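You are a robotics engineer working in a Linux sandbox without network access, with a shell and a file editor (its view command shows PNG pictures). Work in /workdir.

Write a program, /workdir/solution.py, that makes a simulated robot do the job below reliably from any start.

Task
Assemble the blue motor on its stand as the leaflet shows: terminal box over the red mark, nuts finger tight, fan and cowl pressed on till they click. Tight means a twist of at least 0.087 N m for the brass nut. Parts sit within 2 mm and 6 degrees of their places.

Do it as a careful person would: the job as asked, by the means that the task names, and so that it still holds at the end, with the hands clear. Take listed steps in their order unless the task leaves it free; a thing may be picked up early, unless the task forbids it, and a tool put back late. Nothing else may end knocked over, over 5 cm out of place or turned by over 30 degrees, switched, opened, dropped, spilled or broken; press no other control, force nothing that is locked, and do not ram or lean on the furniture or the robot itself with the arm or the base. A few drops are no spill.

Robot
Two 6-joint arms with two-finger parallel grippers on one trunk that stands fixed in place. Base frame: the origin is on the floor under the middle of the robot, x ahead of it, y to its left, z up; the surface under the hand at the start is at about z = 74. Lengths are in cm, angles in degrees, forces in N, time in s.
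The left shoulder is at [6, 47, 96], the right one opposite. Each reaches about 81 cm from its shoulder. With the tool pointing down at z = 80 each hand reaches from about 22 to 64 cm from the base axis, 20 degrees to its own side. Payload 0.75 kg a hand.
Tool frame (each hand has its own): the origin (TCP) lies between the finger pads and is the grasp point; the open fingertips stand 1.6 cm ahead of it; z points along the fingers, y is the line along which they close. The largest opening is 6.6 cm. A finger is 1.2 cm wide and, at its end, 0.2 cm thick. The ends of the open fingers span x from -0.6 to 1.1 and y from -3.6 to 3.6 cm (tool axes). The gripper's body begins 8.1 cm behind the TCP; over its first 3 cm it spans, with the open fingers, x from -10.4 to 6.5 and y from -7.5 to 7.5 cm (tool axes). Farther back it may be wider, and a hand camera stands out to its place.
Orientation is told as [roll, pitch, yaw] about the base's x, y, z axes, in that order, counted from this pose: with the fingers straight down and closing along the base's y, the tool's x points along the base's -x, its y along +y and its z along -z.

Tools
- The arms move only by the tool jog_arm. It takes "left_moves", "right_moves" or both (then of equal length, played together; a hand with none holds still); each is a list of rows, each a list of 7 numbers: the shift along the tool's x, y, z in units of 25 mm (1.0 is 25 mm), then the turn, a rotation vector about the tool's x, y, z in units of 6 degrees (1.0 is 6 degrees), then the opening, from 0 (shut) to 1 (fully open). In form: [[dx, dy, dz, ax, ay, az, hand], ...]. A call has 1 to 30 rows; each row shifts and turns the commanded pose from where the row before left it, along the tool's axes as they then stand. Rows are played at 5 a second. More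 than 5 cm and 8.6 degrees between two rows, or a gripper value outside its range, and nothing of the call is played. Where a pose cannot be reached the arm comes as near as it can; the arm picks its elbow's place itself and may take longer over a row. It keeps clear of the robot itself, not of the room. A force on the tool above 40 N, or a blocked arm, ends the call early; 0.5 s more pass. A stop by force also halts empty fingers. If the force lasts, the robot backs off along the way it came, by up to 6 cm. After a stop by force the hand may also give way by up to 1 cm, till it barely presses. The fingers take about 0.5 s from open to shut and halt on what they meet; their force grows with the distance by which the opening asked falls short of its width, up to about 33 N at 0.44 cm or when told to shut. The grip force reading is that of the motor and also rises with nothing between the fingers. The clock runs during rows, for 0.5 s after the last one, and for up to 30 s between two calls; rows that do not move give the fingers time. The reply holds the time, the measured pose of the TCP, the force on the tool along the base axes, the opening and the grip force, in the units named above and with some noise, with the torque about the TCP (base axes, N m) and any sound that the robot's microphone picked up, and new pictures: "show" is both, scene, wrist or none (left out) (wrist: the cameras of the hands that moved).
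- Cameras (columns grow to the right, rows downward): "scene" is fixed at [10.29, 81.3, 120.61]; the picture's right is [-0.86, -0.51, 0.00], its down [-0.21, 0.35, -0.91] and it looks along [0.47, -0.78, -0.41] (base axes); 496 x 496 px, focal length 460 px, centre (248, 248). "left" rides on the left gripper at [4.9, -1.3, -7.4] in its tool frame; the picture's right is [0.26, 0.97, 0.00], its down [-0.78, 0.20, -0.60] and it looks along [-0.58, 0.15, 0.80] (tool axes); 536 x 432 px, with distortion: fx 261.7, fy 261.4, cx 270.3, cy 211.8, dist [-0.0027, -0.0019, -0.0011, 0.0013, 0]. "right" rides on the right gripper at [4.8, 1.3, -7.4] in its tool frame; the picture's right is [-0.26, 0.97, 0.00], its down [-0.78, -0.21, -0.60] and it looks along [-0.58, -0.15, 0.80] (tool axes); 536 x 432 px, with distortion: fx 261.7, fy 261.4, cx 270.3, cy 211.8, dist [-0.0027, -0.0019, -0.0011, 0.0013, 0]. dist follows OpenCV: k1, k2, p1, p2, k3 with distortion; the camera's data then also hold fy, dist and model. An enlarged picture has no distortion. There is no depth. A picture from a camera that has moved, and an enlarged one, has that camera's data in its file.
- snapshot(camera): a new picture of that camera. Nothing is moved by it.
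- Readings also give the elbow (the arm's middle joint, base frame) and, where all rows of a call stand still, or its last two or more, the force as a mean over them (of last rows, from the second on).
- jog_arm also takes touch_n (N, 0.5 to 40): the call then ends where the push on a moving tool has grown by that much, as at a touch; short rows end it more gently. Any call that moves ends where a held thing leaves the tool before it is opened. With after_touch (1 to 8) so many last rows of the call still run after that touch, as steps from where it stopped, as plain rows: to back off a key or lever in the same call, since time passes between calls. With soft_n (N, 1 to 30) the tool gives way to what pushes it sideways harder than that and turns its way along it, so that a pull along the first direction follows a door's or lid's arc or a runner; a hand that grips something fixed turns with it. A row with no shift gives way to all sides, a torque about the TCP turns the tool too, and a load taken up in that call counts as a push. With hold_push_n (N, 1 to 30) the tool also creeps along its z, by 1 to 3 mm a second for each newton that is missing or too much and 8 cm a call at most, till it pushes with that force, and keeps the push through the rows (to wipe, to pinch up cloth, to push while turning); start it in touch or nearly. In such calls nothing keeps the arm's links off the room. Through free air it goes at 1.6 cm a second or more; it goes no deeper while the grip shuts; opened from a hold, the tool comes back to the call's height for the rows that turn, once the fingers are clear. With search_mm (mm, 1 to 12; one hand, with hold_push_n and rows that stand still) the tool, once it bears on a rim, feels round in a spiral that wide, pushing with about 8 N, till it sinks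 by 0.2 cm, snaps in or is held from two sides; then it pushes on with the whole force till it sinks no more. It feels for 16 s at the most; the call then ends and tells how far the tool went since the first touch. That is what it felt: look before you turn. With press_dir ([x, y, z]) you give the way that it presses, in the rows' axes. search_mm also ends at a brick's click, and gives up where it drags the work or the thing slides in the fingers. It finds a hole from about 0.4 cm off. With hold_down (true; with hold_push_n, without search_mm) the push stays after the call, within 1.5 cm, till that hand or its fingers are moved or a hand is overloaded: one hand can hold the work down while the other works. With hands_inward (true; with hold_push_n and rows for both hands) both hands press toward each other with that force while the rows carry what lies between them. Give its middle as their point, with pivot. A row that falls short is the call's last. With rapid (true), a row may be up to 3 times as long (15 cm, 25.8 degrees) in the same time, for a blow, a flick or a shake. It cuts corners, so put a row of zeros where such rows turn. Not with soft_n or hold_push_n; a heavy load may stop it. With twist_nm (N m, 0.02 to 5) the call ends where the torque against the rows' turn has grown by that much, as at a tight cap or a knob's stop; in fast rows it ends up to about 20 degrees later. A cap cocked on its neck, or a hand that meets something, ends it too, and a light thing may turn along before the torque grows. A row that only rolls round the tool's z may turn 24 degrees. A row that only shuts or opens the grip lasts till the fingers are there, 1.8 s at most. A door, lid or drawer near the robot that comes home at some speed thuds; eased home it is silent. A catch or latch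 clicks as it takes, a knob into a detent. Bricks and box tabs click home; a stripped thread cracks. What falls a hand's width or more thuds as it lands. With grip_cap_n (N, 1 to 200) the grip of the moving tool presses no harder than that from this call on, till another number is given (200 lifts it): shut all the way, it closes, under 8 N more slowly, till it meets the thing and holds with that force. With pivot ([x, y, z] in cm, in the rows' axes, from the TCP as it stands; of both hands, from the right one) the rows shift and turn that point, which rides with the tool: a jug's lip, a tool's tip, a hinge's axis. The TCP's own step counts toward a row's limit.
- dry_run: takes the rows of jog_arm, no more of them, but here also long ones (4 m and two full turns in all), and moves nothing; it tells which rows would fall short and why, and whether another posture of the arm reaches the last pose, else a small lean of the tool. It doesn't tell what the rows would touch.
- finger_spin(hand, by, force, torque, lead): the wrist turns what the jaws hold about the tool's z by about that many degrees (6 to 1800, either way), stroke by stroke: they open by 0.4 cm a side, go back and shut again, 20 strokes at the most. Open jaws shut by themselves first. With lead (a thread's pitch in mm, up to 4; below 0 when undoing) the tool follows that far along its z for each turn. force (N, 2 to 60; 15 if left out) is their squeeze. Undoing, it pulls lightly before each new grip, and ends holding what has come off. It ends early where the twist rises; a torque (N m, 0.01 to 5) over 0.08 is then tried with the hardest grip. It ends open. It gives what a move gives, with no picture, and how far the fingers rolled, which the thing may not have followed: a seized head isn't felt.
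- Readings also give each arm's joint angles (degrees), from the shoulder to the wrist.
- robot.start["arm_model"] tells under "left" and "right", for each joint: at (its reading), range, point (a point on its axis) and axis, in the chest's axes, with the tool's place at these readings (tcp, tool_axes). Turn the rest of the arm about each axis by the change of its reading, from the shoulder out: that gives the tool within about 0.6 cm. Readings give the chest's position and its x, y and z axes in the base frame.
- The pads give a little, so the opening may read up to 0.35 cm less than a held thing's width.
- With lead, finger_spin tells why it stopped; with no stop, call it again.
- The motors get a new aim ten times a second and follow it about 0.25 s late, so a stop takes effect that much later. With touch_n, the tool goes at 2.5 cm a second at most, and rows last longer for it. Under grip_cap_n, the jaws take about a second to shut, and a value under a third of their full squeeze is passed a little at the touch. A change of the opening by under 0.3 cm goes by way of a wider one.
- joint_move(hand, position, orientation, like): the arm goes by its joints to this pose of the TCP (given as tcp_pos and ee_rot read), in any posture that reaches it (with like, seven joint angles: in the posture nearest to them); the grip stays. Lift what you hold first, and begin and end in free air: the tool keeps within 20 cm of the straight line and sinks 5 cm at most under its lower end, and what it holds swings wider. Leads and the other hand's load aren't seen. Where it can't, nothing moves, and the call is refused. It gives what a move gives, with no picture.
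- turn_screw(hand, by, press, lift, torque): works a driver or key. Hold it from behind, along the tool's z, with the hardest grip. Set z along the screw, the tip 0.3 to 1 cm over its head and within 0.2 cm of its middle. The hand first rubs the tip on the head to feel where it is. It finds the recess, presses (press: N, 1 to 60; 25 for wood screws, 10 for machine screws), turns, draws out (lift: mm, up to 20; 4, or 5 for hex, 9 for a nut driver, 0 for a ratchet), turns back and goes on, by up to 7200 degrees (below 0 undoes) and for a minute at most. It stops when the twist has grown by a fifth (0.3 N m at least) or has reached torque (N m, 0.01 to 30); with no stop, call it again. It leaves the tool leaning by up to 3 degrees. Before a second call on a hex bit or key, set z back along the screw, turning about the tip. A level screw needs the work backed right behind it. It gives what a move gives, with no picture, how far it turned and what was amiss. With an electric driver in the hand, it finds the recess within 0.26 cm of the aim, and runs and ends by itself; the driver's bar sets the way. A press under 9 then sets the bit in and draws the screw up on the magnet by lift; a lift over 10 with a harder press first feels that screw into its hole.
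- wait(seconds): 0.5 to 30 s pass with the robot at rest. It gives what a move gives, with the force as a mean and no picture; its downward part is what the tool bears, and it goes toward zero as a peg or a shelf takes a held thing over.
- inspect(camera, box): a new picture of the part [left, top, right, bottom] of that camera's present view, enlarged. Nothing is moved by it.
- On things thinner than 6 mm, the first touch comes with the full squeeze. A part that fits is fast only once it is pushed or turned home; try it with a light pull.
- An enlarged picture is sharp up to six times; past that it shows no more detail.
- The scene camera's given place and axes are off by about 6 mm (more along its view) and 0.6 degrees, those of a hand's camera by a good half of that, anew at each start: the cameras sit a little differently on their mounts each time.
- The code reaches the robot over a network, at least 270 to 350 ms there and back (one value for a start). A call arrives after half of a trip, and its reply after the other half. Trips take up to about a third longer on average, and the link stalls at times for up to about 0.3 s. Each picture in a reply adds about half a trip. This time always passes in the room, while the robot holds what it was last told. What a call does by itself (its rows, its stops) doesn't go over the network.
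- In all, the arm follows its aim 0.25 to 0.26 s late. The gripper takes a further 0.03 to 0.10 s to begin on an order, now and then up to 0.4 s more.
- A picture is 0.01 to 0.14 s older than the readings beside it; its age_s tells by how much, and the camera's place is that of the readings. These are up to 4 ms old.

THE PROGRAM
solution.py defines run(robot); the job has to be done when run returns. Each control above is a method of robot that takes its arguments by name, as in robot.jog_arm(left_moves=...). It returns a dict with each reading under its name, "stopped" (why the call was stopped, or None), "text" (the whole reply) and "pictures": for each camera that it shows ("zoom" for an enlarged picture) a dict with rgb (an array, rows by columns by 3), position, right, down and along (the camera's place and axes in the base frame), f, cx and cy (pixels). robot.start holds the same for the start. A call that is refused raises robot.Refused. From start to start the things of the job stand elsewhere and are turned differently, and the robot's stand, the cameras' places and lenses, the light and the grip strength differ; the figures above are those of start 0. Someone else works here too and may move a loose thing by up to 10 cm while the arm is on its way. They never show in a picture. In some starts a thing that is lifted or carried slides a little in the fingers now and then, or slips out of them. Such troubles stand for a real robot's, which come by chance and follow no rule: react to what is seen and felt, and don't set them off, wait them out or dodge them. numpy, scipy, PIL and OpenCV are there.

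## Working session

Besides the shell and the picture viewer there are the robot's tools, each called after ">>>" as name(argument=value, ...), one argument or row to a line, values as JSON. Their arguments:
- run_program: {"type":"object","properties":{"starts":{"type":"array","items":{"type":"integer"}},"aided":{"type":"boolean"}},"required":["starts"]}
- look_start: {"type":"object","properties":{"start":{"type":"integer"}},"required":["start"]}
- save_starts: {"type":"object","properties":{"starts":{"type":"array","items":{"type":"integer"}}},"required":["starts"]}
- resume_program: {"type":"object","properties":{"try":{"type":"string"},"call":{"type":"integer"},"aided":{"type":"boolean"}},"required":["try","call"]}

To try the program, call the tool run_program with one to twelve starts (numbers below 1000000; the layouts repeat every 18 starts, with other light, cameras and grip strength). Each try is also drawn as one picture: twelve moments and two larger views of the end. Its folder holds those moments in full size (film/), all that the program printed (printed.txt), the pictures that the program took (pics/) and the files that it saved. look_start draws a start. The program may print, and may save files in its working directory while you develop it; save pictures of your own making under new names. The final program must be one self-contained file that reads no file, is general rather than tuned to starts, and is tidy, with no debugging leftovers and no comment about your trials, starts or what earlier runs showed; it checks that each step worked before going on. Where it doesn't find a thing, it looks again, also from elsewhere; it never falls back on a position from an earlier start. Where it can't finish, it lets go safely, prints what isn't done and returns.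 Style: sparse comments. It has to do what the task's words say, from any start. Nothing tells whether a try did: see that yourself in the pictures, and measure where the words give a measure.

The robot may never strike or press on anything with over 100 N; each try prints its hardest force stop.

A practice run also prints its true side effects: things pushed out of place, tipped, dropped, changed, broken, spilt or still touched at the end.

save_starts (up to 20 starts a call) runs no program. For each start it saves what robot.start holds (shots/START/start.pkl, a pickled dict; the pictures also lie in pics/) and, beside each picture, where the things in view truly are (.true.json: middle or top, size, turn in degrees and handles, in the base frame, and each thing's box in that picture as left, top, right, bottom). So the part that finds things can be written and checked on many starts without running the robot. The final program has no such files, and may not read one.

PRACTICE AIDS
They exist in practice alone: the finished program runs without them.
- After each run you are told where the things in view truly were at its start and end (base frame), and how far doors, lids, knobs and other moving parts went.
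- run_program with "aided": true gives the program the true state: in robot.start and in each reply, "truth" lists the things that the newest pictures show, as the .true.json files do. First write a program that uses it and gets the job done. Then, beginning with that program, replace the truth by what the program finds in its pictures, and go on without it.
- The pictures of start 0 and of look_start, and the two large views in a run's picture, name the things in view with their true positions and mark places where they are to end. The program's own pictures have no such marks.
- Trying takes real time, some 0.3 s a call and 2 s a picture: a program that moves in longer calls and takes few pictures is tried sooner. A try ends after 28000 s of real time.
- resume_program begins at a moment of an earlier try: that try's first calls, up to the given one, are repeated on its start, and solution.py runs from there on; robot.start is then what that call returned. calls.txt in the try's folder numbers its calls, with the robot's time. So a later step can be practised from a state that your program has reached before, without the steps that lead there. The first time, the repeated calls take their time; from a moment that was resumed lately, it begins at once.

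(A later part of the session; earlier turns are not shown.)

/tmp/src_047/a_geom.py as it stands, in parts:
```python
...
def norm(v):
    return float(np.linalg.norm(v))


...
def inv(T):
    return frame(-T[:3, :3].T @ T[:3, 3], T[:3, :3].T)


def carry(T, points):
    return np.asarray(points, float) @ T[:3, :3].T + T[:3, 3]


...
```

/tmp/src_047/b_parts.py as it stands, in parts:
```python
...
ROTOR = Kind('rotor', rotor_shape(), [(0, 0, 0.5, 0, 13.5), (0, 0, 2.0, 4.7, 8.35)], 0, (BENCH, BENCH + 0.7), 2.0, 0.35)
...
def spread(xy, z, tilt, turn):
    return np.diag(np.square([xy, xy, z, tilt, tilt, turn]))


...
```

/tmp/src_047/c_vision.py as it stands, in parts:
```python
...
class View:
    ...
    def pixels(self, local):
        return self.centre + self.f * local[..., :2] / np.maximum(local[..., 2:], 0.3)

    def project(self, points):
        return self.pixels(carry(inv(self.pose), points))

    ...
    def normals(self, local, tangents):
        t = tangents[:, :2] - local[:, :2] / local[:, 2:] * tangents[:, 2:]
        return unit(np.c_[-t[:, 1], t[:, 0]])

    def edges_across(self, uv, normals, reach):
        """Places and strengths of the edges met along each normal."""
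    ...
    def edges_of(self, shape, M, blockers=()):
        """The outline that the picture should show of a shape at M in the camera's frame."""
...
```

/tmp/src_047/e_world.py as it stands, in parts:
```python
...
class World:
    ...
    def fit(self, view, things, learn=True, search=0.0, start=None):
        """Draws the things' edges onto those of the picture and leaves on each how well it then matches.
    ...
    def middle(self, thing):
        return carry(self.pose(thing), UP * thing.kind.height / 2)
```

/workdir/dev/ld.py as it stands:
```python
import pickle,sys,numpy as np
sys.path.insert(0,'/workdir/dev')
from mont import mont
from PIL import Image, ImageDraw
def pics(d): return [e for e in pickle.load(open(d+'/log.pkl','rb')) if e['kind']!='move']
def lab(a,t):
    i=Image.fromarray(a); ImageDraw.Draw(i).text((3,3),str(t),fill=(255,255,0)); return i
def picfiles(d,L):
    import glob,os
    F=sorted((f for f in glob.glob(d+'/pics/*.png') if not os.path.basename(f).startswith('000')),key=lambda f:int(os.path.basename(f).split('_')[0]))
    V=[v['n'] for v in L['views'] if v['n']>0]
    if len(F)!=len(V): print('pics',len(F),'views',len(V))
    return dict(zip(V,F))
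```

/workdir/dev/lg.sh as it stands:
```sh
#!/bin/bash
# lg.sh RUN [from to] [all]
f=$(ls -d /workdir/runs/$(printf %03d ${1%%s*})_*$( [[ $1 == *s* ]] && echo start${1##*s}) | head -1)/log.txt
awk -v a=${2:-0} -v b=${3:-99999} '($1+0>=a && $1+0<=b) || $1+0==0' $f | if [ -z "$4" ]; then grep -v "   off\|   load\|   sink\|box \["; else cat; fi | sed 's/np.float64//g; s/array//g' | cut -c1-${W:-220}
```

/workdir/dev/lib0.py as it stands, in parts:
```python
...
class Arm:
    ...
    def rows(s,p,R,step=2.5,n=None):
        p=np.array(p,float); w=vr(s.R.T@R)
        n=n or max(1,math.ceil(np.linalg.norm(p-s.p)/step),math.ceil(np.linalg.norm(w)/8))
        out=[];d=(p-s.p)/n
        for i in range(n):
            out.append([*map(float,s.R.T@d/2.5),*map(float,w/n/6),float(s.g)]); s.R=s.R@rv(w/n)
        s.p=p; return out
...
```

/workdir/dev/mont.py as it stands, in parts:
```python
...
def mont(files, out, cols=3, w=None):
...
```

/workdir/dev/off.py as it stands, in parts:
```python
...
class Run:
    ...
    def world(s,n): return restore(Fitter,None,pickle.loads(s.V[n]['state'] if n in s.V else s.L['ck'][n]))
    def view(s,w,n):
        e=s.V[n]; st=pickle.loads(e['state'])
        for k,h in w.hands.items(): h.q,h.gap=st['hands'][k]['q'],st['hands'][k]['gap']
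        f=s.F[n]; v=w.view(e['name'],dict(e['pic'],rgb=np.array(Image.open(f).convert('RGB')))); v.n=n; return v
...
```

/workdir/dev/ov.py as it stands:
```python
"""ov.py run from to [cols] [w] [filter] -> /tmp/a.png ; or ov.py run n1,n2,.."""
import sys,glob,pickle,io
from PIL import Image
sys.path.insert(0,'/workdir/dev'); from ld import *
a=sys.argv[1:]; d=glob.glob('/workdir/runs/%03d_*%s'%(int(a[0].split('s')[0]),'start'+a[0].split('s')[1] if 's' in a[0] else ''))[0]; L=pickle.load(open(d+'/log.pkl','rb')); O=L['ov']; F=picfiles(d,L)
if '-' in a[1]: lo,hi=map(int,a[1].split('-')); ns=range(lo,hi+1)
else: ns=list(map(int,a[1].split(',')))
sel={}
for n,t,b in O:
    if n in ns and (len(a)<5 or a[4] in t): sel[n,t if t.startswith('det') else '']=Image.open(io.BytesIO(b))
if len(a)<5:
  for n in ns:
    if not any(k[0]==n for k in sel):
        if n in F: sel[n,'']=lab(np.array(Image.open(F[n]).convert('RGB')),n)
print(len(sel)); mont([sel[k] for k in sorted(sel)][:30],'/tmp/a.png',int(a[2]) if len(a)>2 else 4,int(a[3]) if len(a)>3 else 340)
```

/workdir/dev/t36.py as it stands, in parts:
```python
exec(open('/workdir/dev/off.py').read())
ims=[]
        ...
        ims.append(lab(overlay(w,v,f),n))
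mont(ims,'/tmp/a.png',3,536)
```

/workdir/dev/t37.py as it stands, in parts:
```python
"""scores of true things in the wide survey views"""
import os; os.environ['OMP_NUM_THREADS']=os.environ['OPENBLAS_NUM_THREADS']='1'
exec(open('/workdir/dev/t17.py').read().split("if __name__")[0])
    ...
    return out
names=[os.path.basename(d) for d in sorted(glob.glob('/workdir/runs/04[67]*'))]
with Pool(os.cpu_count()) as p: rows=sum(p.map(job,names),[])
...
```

```bash
cd /workdir && cat > dev/t38.py <<'E'
"""per-edge support in zoomed views"""
import os,re; os.environ['OMP_NUM_THREADS']=os.environ['OPENBLAS_NUM_THREADS']='1'
exec(open('/workdir/dev/off.py').read())
from collections import defaultdict
S=defaultdict(lambda:defaultdict(list)); MT=defaultdict(list); ims=[]
for d in sorted(glob.glob('/workdir/runs/04[67]*')):
    R=Run(os.path.basename(d)); cnt=defaultdict(int)
    for n,txt,_ in R.L['ov']:
        m=re.fullmatch(r'(\D+) (\S+)/(\S+)',txt)
        if not m or n<55 or m[1]=='stand' or cnt[m[1]]>5: continue
        w=R.world(n); v=R.view(w,n); cnt[m[1]]+=1
        c=[t for t in w.things if t.kind.name[:6]==m[1] and t.anchor=='bench']
        if not c: continue
        t=min(c,key=lambda t:norm(v.project(w.middle(t))-v.size/2))
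        if norm(v.project(w.middle(t))-v.size/2)>120: continue
        t.doubt=spread(.5,.08,.3,5); w.fit(v,[t],learn=False,search=1)(); MT[t.kind].append((t.match,t.tint))
        M=inv(v.pose)@t.local; rows,_=v.edges_of(t.shape,M); local=carry(M,rows[:,:3]); N=v.normals(local,rows[:,3:6]@M[:3,:3].T)
        sg=np.hypot(1.2,.008*1.2*v.f/local[:,2]); off,st=v.edges_across(v.pixels(local),N,int(2.3*sg.mean())+1)
        p=np.minimum(2*(st*np.exp(-.5*(off/sg[:,None])**2)).max(1),1)
        for l in set(rows[:,10]): k=rows[:,10]==l; S[t.kind][t.shape.labels[int(l)]].append((p[k].sum(),k.sum(),rows[k,9].sum()))
        if t.kind is ROTOR and cnt['rotor']==1: ims.append(Image.fromarray(v.rgb))
for k in S:
    print(k.name,len(MT[k]),'match',np.percentile(np.array(MT[k])[:,0],[0,10,50]),'tint',np.percentile(np.array(MT[k])[:,1],[0,10,50]))
    tot=sum(np.sum(a,0)[2] for a in S[k].values())
    print('    ',' '.join('%s%.2f/%.2f:%.2f(%d%%)'%(l[0][0],l[1],l[2],np.sum(a,0)[0]/np.sum(a,0)[1],100*np.sum(a,0)[2]/tot) for l,a in S[k].items() if np.sum(a,0)[2]/tot>.015))
mont(ims[:6],'/tmp/a.png',3,480)
E
time python dev/t38.py
```

```text
spacer ring 31 match [0.64 0.74 0.89] tint [0.98 0.98 0.98]
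     r1.25/0.00:0.82(21%) r1.25/0.40:0.88(44%) r0.80/0.40:0.88(28%) f1.25/0.00:0.89(4%)
bearing 28 match [0.76 0.81 0.86] tint [0.98 0.98 0.98]
     r0.50/0.00:0.62(2%) r1.30/0.00:0.61(6%) r1.30/0.79:0.71(27%) r1.08/0.81:1.00(33%) r0.71/0.81:0.99(14%) r0.51/0.78:0.79(10%) f1.30/0.00:0.81(4%)
rotor 17 match [0.65 0.67 0.78] tint [0.72 0.74 0.8 ]
     r0.50/0.00:0.59(2%) r2.00/5.10:0.83(11%) r2.00/7.96:0.88(22%) r1.70/8.37:0.80(9%) r0.70/8.38:0.84(4%) r0.70/9.68:0.59(6%) r0.50/9.70:0.44(1%) r0.50/11.68:0.61(4%) r0.40/13.46:0.59(4%) f2.00/5.10:0.92(11%) f0.70/8.38:0.46(4%) f0.50/9.70:0.67(7%) f0.40/11.72:0.80(6%) f0.50/0.00:0.45(1%)
stator 28 match [0.64 0.71 0.77] tint [0.45 0.73 0.9 ]
     r4.00/6.60:0.80(11%) r3.64/6.57:0.97(10%) r3.46/5.53:0.66(2%) r3.16/5.84:0.80(4%) r2.52/5.84:0.63(3%) r2.22/5.53:0.74(3%) f4.00/0.00:0.80(4%) r0.74/0.89:0.75(5%) r0.43/0.90:0.77(2%) r0.36/0.83:0.91(4%) f0.74/0.00:0.71(2%) r0.74/5.70:0.69(2%) r0.74/6.59:0.73(12%) r0.43/6.60:0.65(4%) r0.36/6.53:0.93(9%) f0.74/5.70:0.71(4%) r1.50/3.48:0.46(2%) r1.31/3.46:0.55(2%)
end shield 11 match [0.72 0.72 0.81] tint [0.99 0.99 0.99]
     r4.20/0.22:0.84(2%) r4.20/0.78:0.84(17%) r3.88/0.80:0.92(1%) r3.88/1.08:0.84(4%) r3.61/1.15:0.95(4%) r3.61/0.80:0.92(3%) r1.80/0.80:0.74(3%) r1.79/2.06:0.67(8%) r0.58/2.04:0.85(5%) f1.80/0.80:0.78(1%) r0.72/0.22:0.42(4%) r0.72/0.78:0.82(16%) r0.44/0.80:0.63(6%) r0.36/0.71:0.97(13%) f0.72/0.22:0.70(3%)
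washer 8 match [0.81 0.84 0.89] tint [0.98 0.98 0.98]
     r0.68/0.03:0.68(7%) r0.68/0.17:0.93(21%) r0.66/0.20:0.94(41%) r0.34/0.20:0.88(22%) r0.32/0.03:0.56(5%) f0.68/0.03:0.96(1%)
nut 4 match [0.94 0.94 0.95] tint [0.98 0.98 0.98]
     l0.60/0.00:1.00(11%) l0.69/0.55:0.84(27%) l0.60/1.10:0.99(34%) r0.32/1.10:1.00(26%)
real	0m12.951s
user	0m12.557s
sys	0m0.418s
```

View /tmp/a.png

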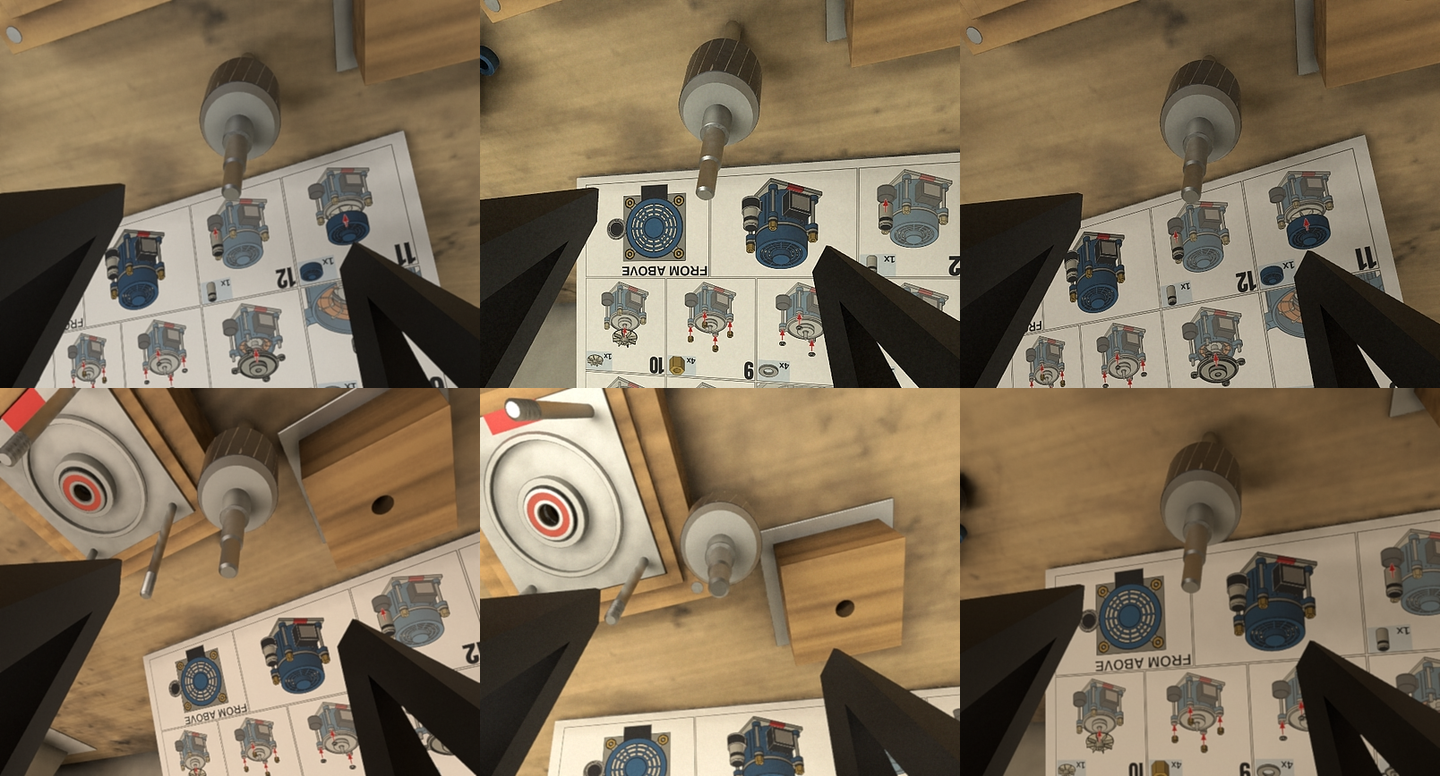

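```bash
cd /workdir && grep -n "step\|TROUBLE" runs/047_start24/log.txt | cut -d: -f2- | cut -c1-70 | tr '\n' ';' | sed 's/=== CK//g; s/real[^;]*//g'; echo; W=160 dev/lg.sh 47s26 180 215 | grep -v CK | head -24
```

```text
57  step 0 spacer ring ;110  step 1 bearing ;137  step 2 rotor ;184  step 3 stator ;230 TROUBLE the stator has been turned;231  step 3 stator ;233 TROUBLE the stator has been turned;234  step 3 stator ;246 TROUBLE the stator has slipped;246  step 3 stator ;285  step 4 bearing ;326  step 5 end shield ;364  step 6 washer ;389  step 7 washer ;415  step 8 washer ;440  step 9 washer ;515 TROUBLE the fingers missed the washer;515  step 9 washer ;517 TROUBLE the washer is no longer where it was;518  step 9 washer ;523 TROUBLE the washer is no longer where it was;524  step 9 washer ;646 TROUBLE the washer was not found;647  step 9 washer ;729 TROUBLE the washer cannot be reached;730  step 9 washer ;730 TROUBLE the washer cannot be reached;730  step 9 washer ;730 TROUBLE the washer cannot be reached;730  step 9 washer ;730 TROUBLE the washer cannot be reached;
181   fit right stator 0.76/0.83 d [-0.03  0.07 -0.08 -0.13  0.04 -0.03]
185 gap 2.00 for 2.15
188 legs [('right', ([ 53.63, -21.85]), 94)] []
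188 plan stator 0.00 right 30.95 [0. 0. 0.]
190   fit right stator 0.77/0.92 d [-0.06  0.06 -0.06 -0.14 -0.31 -2.35]
194   fit right stator 0.74/0.66 d [-0.02  0.06 -0.09  0.13  0.12  0.09]
199 gap 4.29 for 4.15
201   fit right stator 0.64/0.72 d [ 0.09 -0.   -0.6   0.    5.98  2.96]
201 taken [ -2.3    0.07   1.07  -2.64 -24.57  -3.47] [ -3.   -3.4 -11.4]
201 bring inf 0
201 TROUBLE the stator sits badly in the fingers
202 bring 3.13 0
206   fit right stator 0.71/0.73 d [ 0.06 -0.06 -0.1  -0.87 -0.77  0.03]
213 legs [('right', ([28.11,  3.18]), -165), ('left', ([28.11,  3.18]), -165)] []
```

```bash
cd /workdir && W=130 dev/lg.sh 47s24 440 516 all | grep -v "CK\|   load" | awk '!(/   off/ && $1<508)' | head -70; python dev/ov.py 47s24 455-517 4 400
```

```text
506   detect washer [([46.4, 43.7, 75.9], 0.94), ([47.0, 44.0, 74.1], 0.82)] 0.5s
506 plan washer 3.62 left 12.00 [-3.68  3.68  7.18]
508   fit left washer 0.84/1.00 d [-0.12  0.1  -0.    0.05  0.01  0.03]
510   fit left washer 0.83/1.00 d [ 0.07 -0.11 -0.    0.12 -0.04  0.02]
510    off [ 0.08  0.05 -1.93] [0.24 0.19 0.23] 2.90
511    off [ 0.08 -0.09 -0.91] [0.28 0.06 0.03] 2.10
512    off [ 0.08 -0.04 -0.32] [0.32 0.05 0.07] 2.60
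513    off [ 0.13 -0.02 -0.02] [ 0.34 -0.14  0.08] 3.20
514 gap 0.62 for 1.36
515 TROUBLE the fingers missed the washer
515 plan washer 3.65 left 12.00 [-3.68  3.68  7.18]
44
```

View /tmp/a.png

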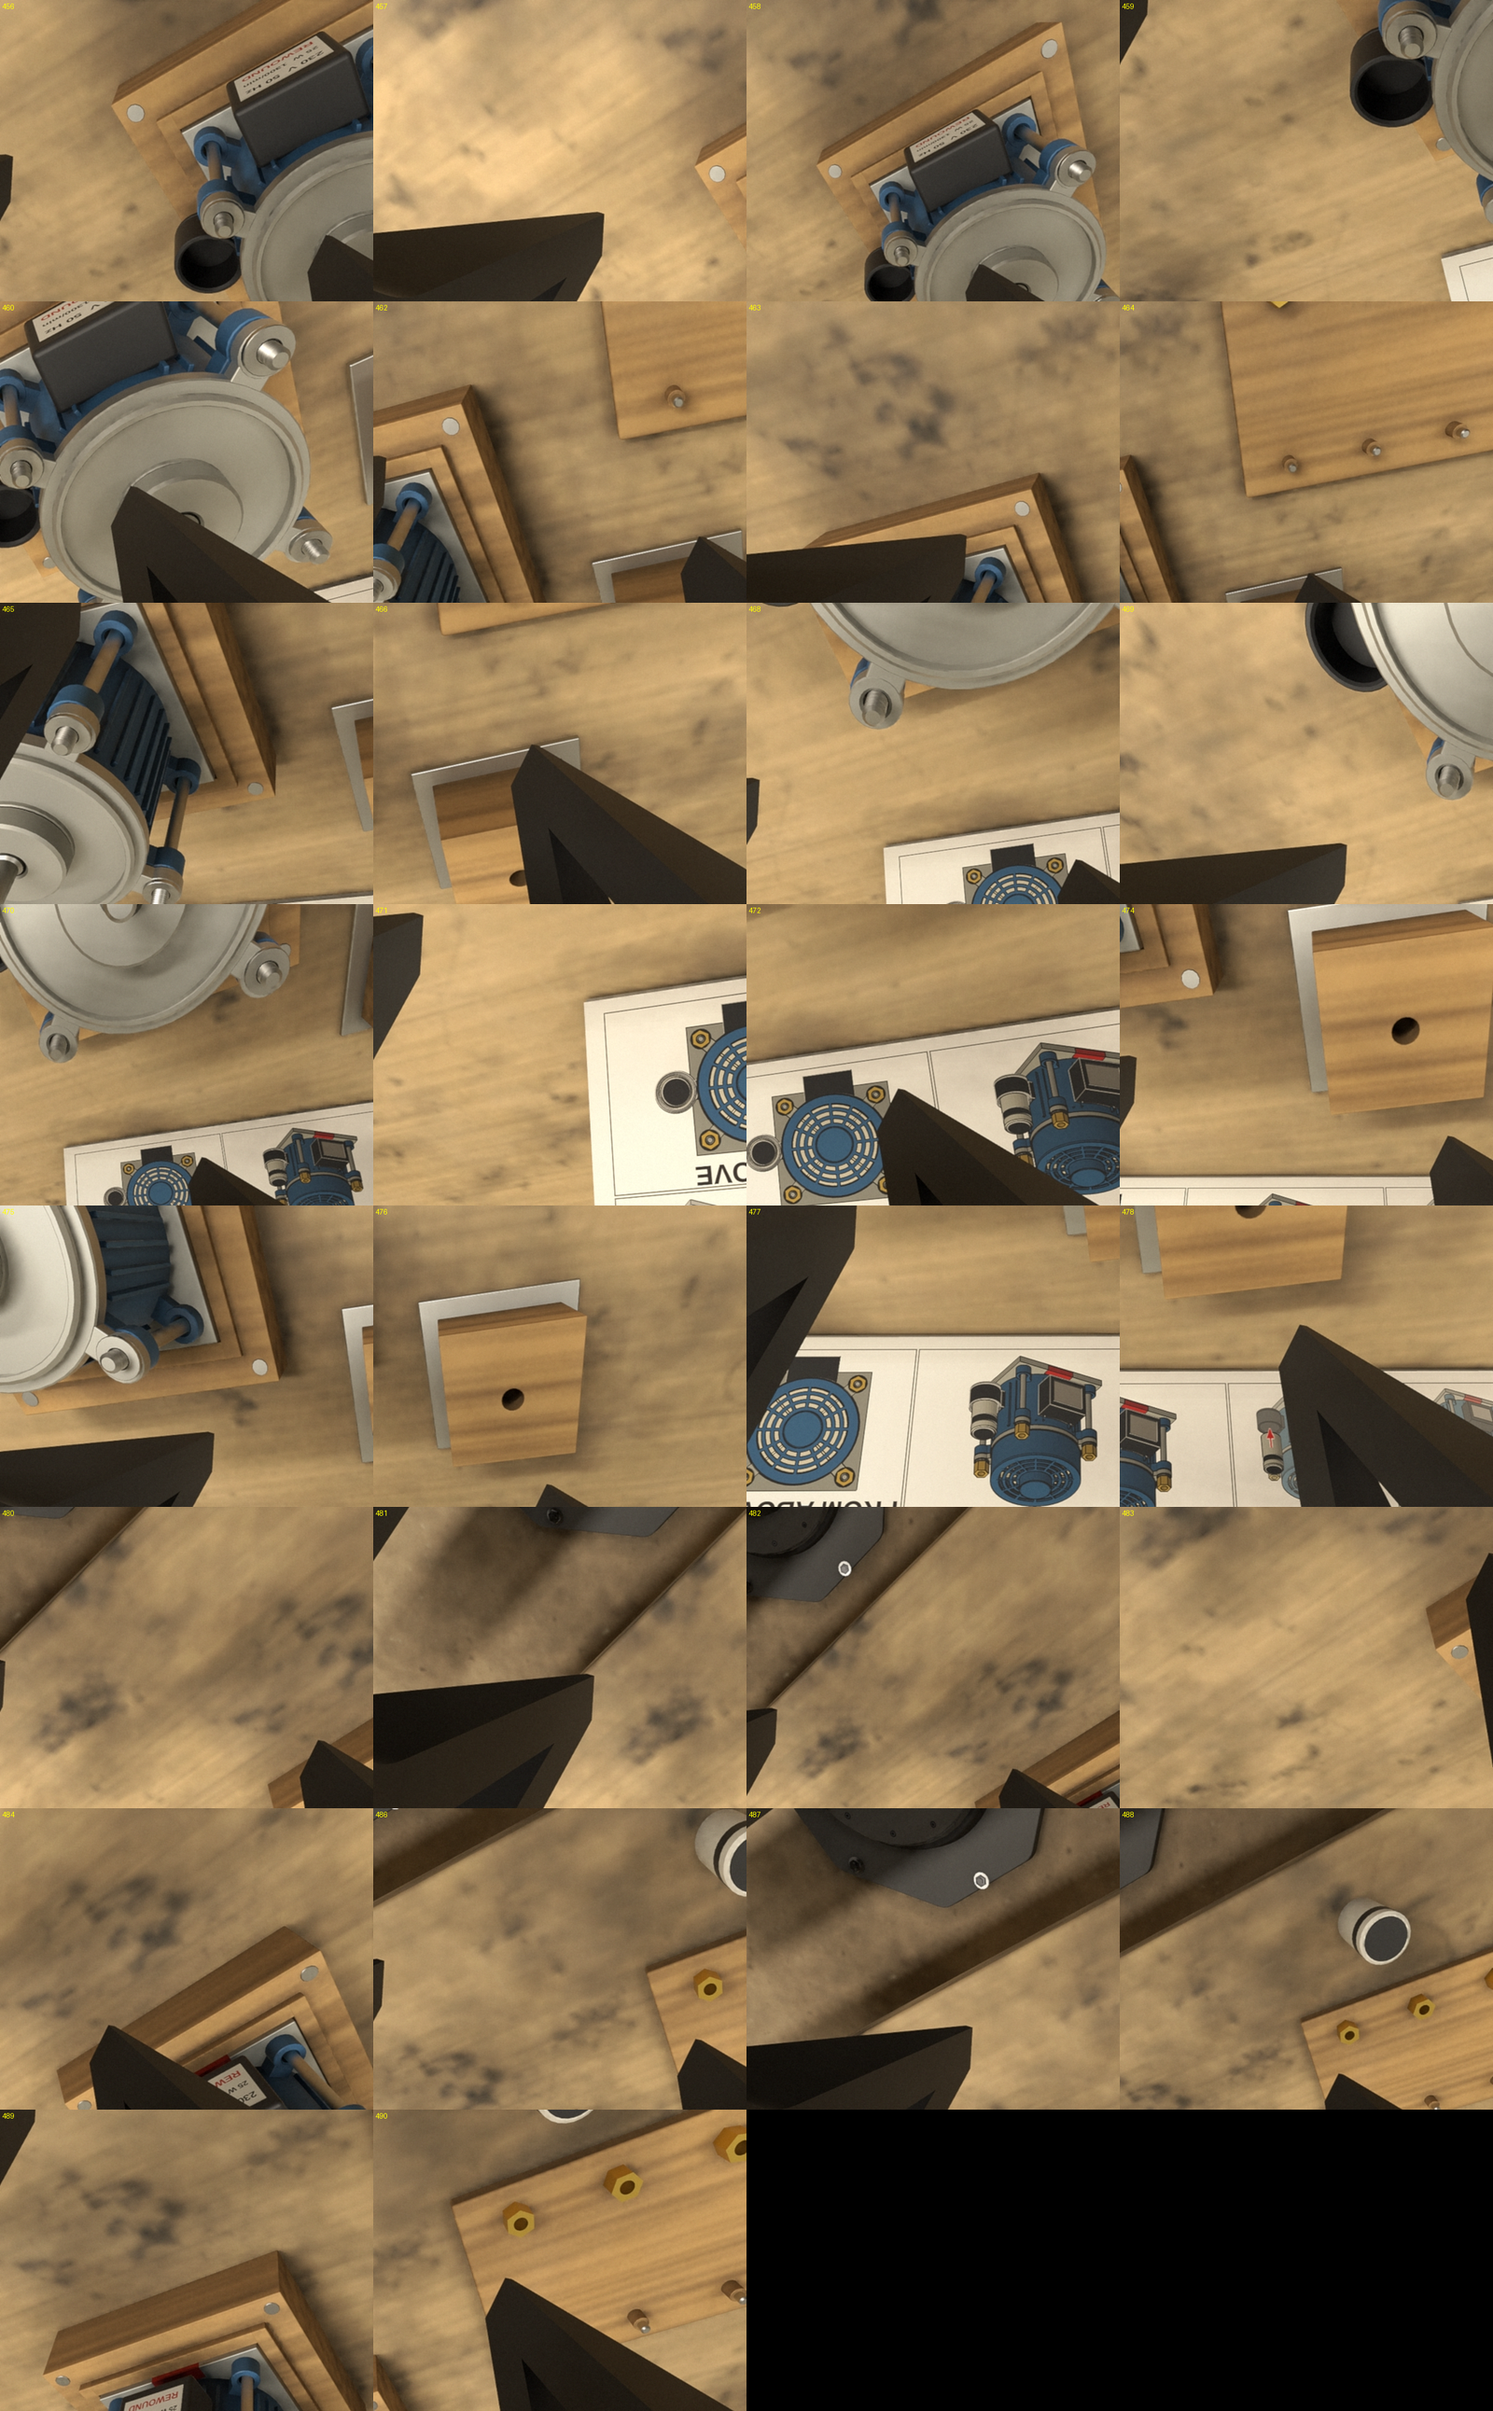

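```bash
cd /workdir && python dev/ov.py 47s24 508,510,517 3 480; grep -E "^(50[7-9]|51[0-5]) " runs/047_start24/moves.txt | cut -c1-170; grep -h "taken" runs/04[67]*/log.txt | wc -l; for f in runs/04[67]*/log.txt; do grep -B14 "gap .* for 1.36" $f | grep -E "   off|gap" | grep -B1 gap | grep -v "^--" | cut -c1-40 | tr '\n' ' '; grep -A8 "gap .* for 1.36" $f | grep taken | cut -c1-60; done
```

```text
3
507 l rows 4 tcp [43.22 43.65 92.3 ] lag [-0.2  -1.29 -0.19  0.08 -0.37 -0.1 ] q [  4.   1. 116.   2.  52.   8.] gap 6.60 F [ 7. -0. -0.] M [-0.01  0.2   0.03] 
509 l rows 9 tcp [46.28 43.6  79.3 ] lag [-0.24 -0.21 -0.29 -0.42  0.12  0.42] q [  4.  21. 118.   1.  30.   8.] gap 2.26 F [-0. -0.  3.] M [-0.02  0.17  0.02] 
511 l rows 7 tcp [46.33 43.74 78.27] lag [-0.08 -0.17 -0.26 -0.28 -0.07  0.26] q [  4.  23. 118.   1.  28.   8.] gap 2.26 F [-0.  0.  2.] M [-0.01  0.16 -0.01] 
512 l rows 4 tcp [46.32 43.69 77.68] lag [-0.   -0.23 -0.41 -0.33  0.13  0.39] q [  4.  24. 118.   1.  27.   8.] gap 2.26 F [-0. -0.  3.] M [ 0.03  0.19 -0.01] 
513 l rows 3 tcp [46.28 43.68 77.38] lag [ 0.05 -0.13 -0.51 -0.41 -0.06  0.51] q [  4.  24. 118.   1.  27.   8.] gap 2.26 F [-2. -0.  3.] M [-0.04  0.17  0.03] 
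514 l rows 1 tcp [46.28 43.71 77.34] lag [ 0.03 -0.19 -0.5  -0.15 -0.02  0.16] q [  4.  24. 118.   1.  27.   8.] gap 0.62 F [-4.  1.  5.] M [-0.14 -0.13  0.03] 
515 l rows 1 tcp [46.27 43.79 77.29] lag [ 0.08 -0.31 -0.38  0.15 -0.25  0.11] q [  4.  24. 118.   1.  27.   8.] gap 2.21 F [-4.  0.  3.] M [-0.04 -0.19  0.05] 
54
433    off [ 0.08 -0.05 -0.01] [-0.06 -0 434 gap 1.25 for 1.36 460    off [ 0.14 -0.02  0.07] [-0.06 -0 461 gap 1.20 for 1.36 492    off [ 0.06 -0.08  0.04] [-0.29 -0 493 gap 1.25 for 1.36 527    off [-0.03 -0.02 -0.01] [0.54 0.2 528 gap 1.25 for 1.36 436 taken [-0.06  0.02  0.01  0.11 -0.27  0.03] [-0.1 -0.8 -
463 taken [-0.18  0.02 -0.09 -1.46 -0.83  0.52] [ 0.9 -0.4 -
495 taken [-0.04  0.02 -0.09 -1.3  -1.34  0.28] [ 0.2 -0.4 -
530 taken [ 0.04  0.02 -0.05  1.28  0.26 -0.89] [ 0.6  0.5 -
373    off [-0.03 -0.06 -0.12] [0.02 0.1 374 gap 1.18 for 1.36 396    off [ 0.04 -0.03 -0.02] [0.1  0.1 397 gap 1.14 for 1.36 423    off [ 0.14 -0.05  0.13] [0.2  0.0 424 gap 1.22 for 1.36 513    off [ 0.13 -0.02 -0.02] [ 0.34 -0 514 gap 0.62 for 1.36 376 taken [ 0.01  0.02  0.08 -1.07 -0.23 -0.31] [ 0.9 -0.8 -
399 taken [-0.38  0.04  0.12 -3.8  -0.68 -1.42] [ 1.9 -1.  -
426 taken [-0.27  0.04 -0.01 -3.71  1.57 -0.23] [ 2.4 -0.7 -
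```

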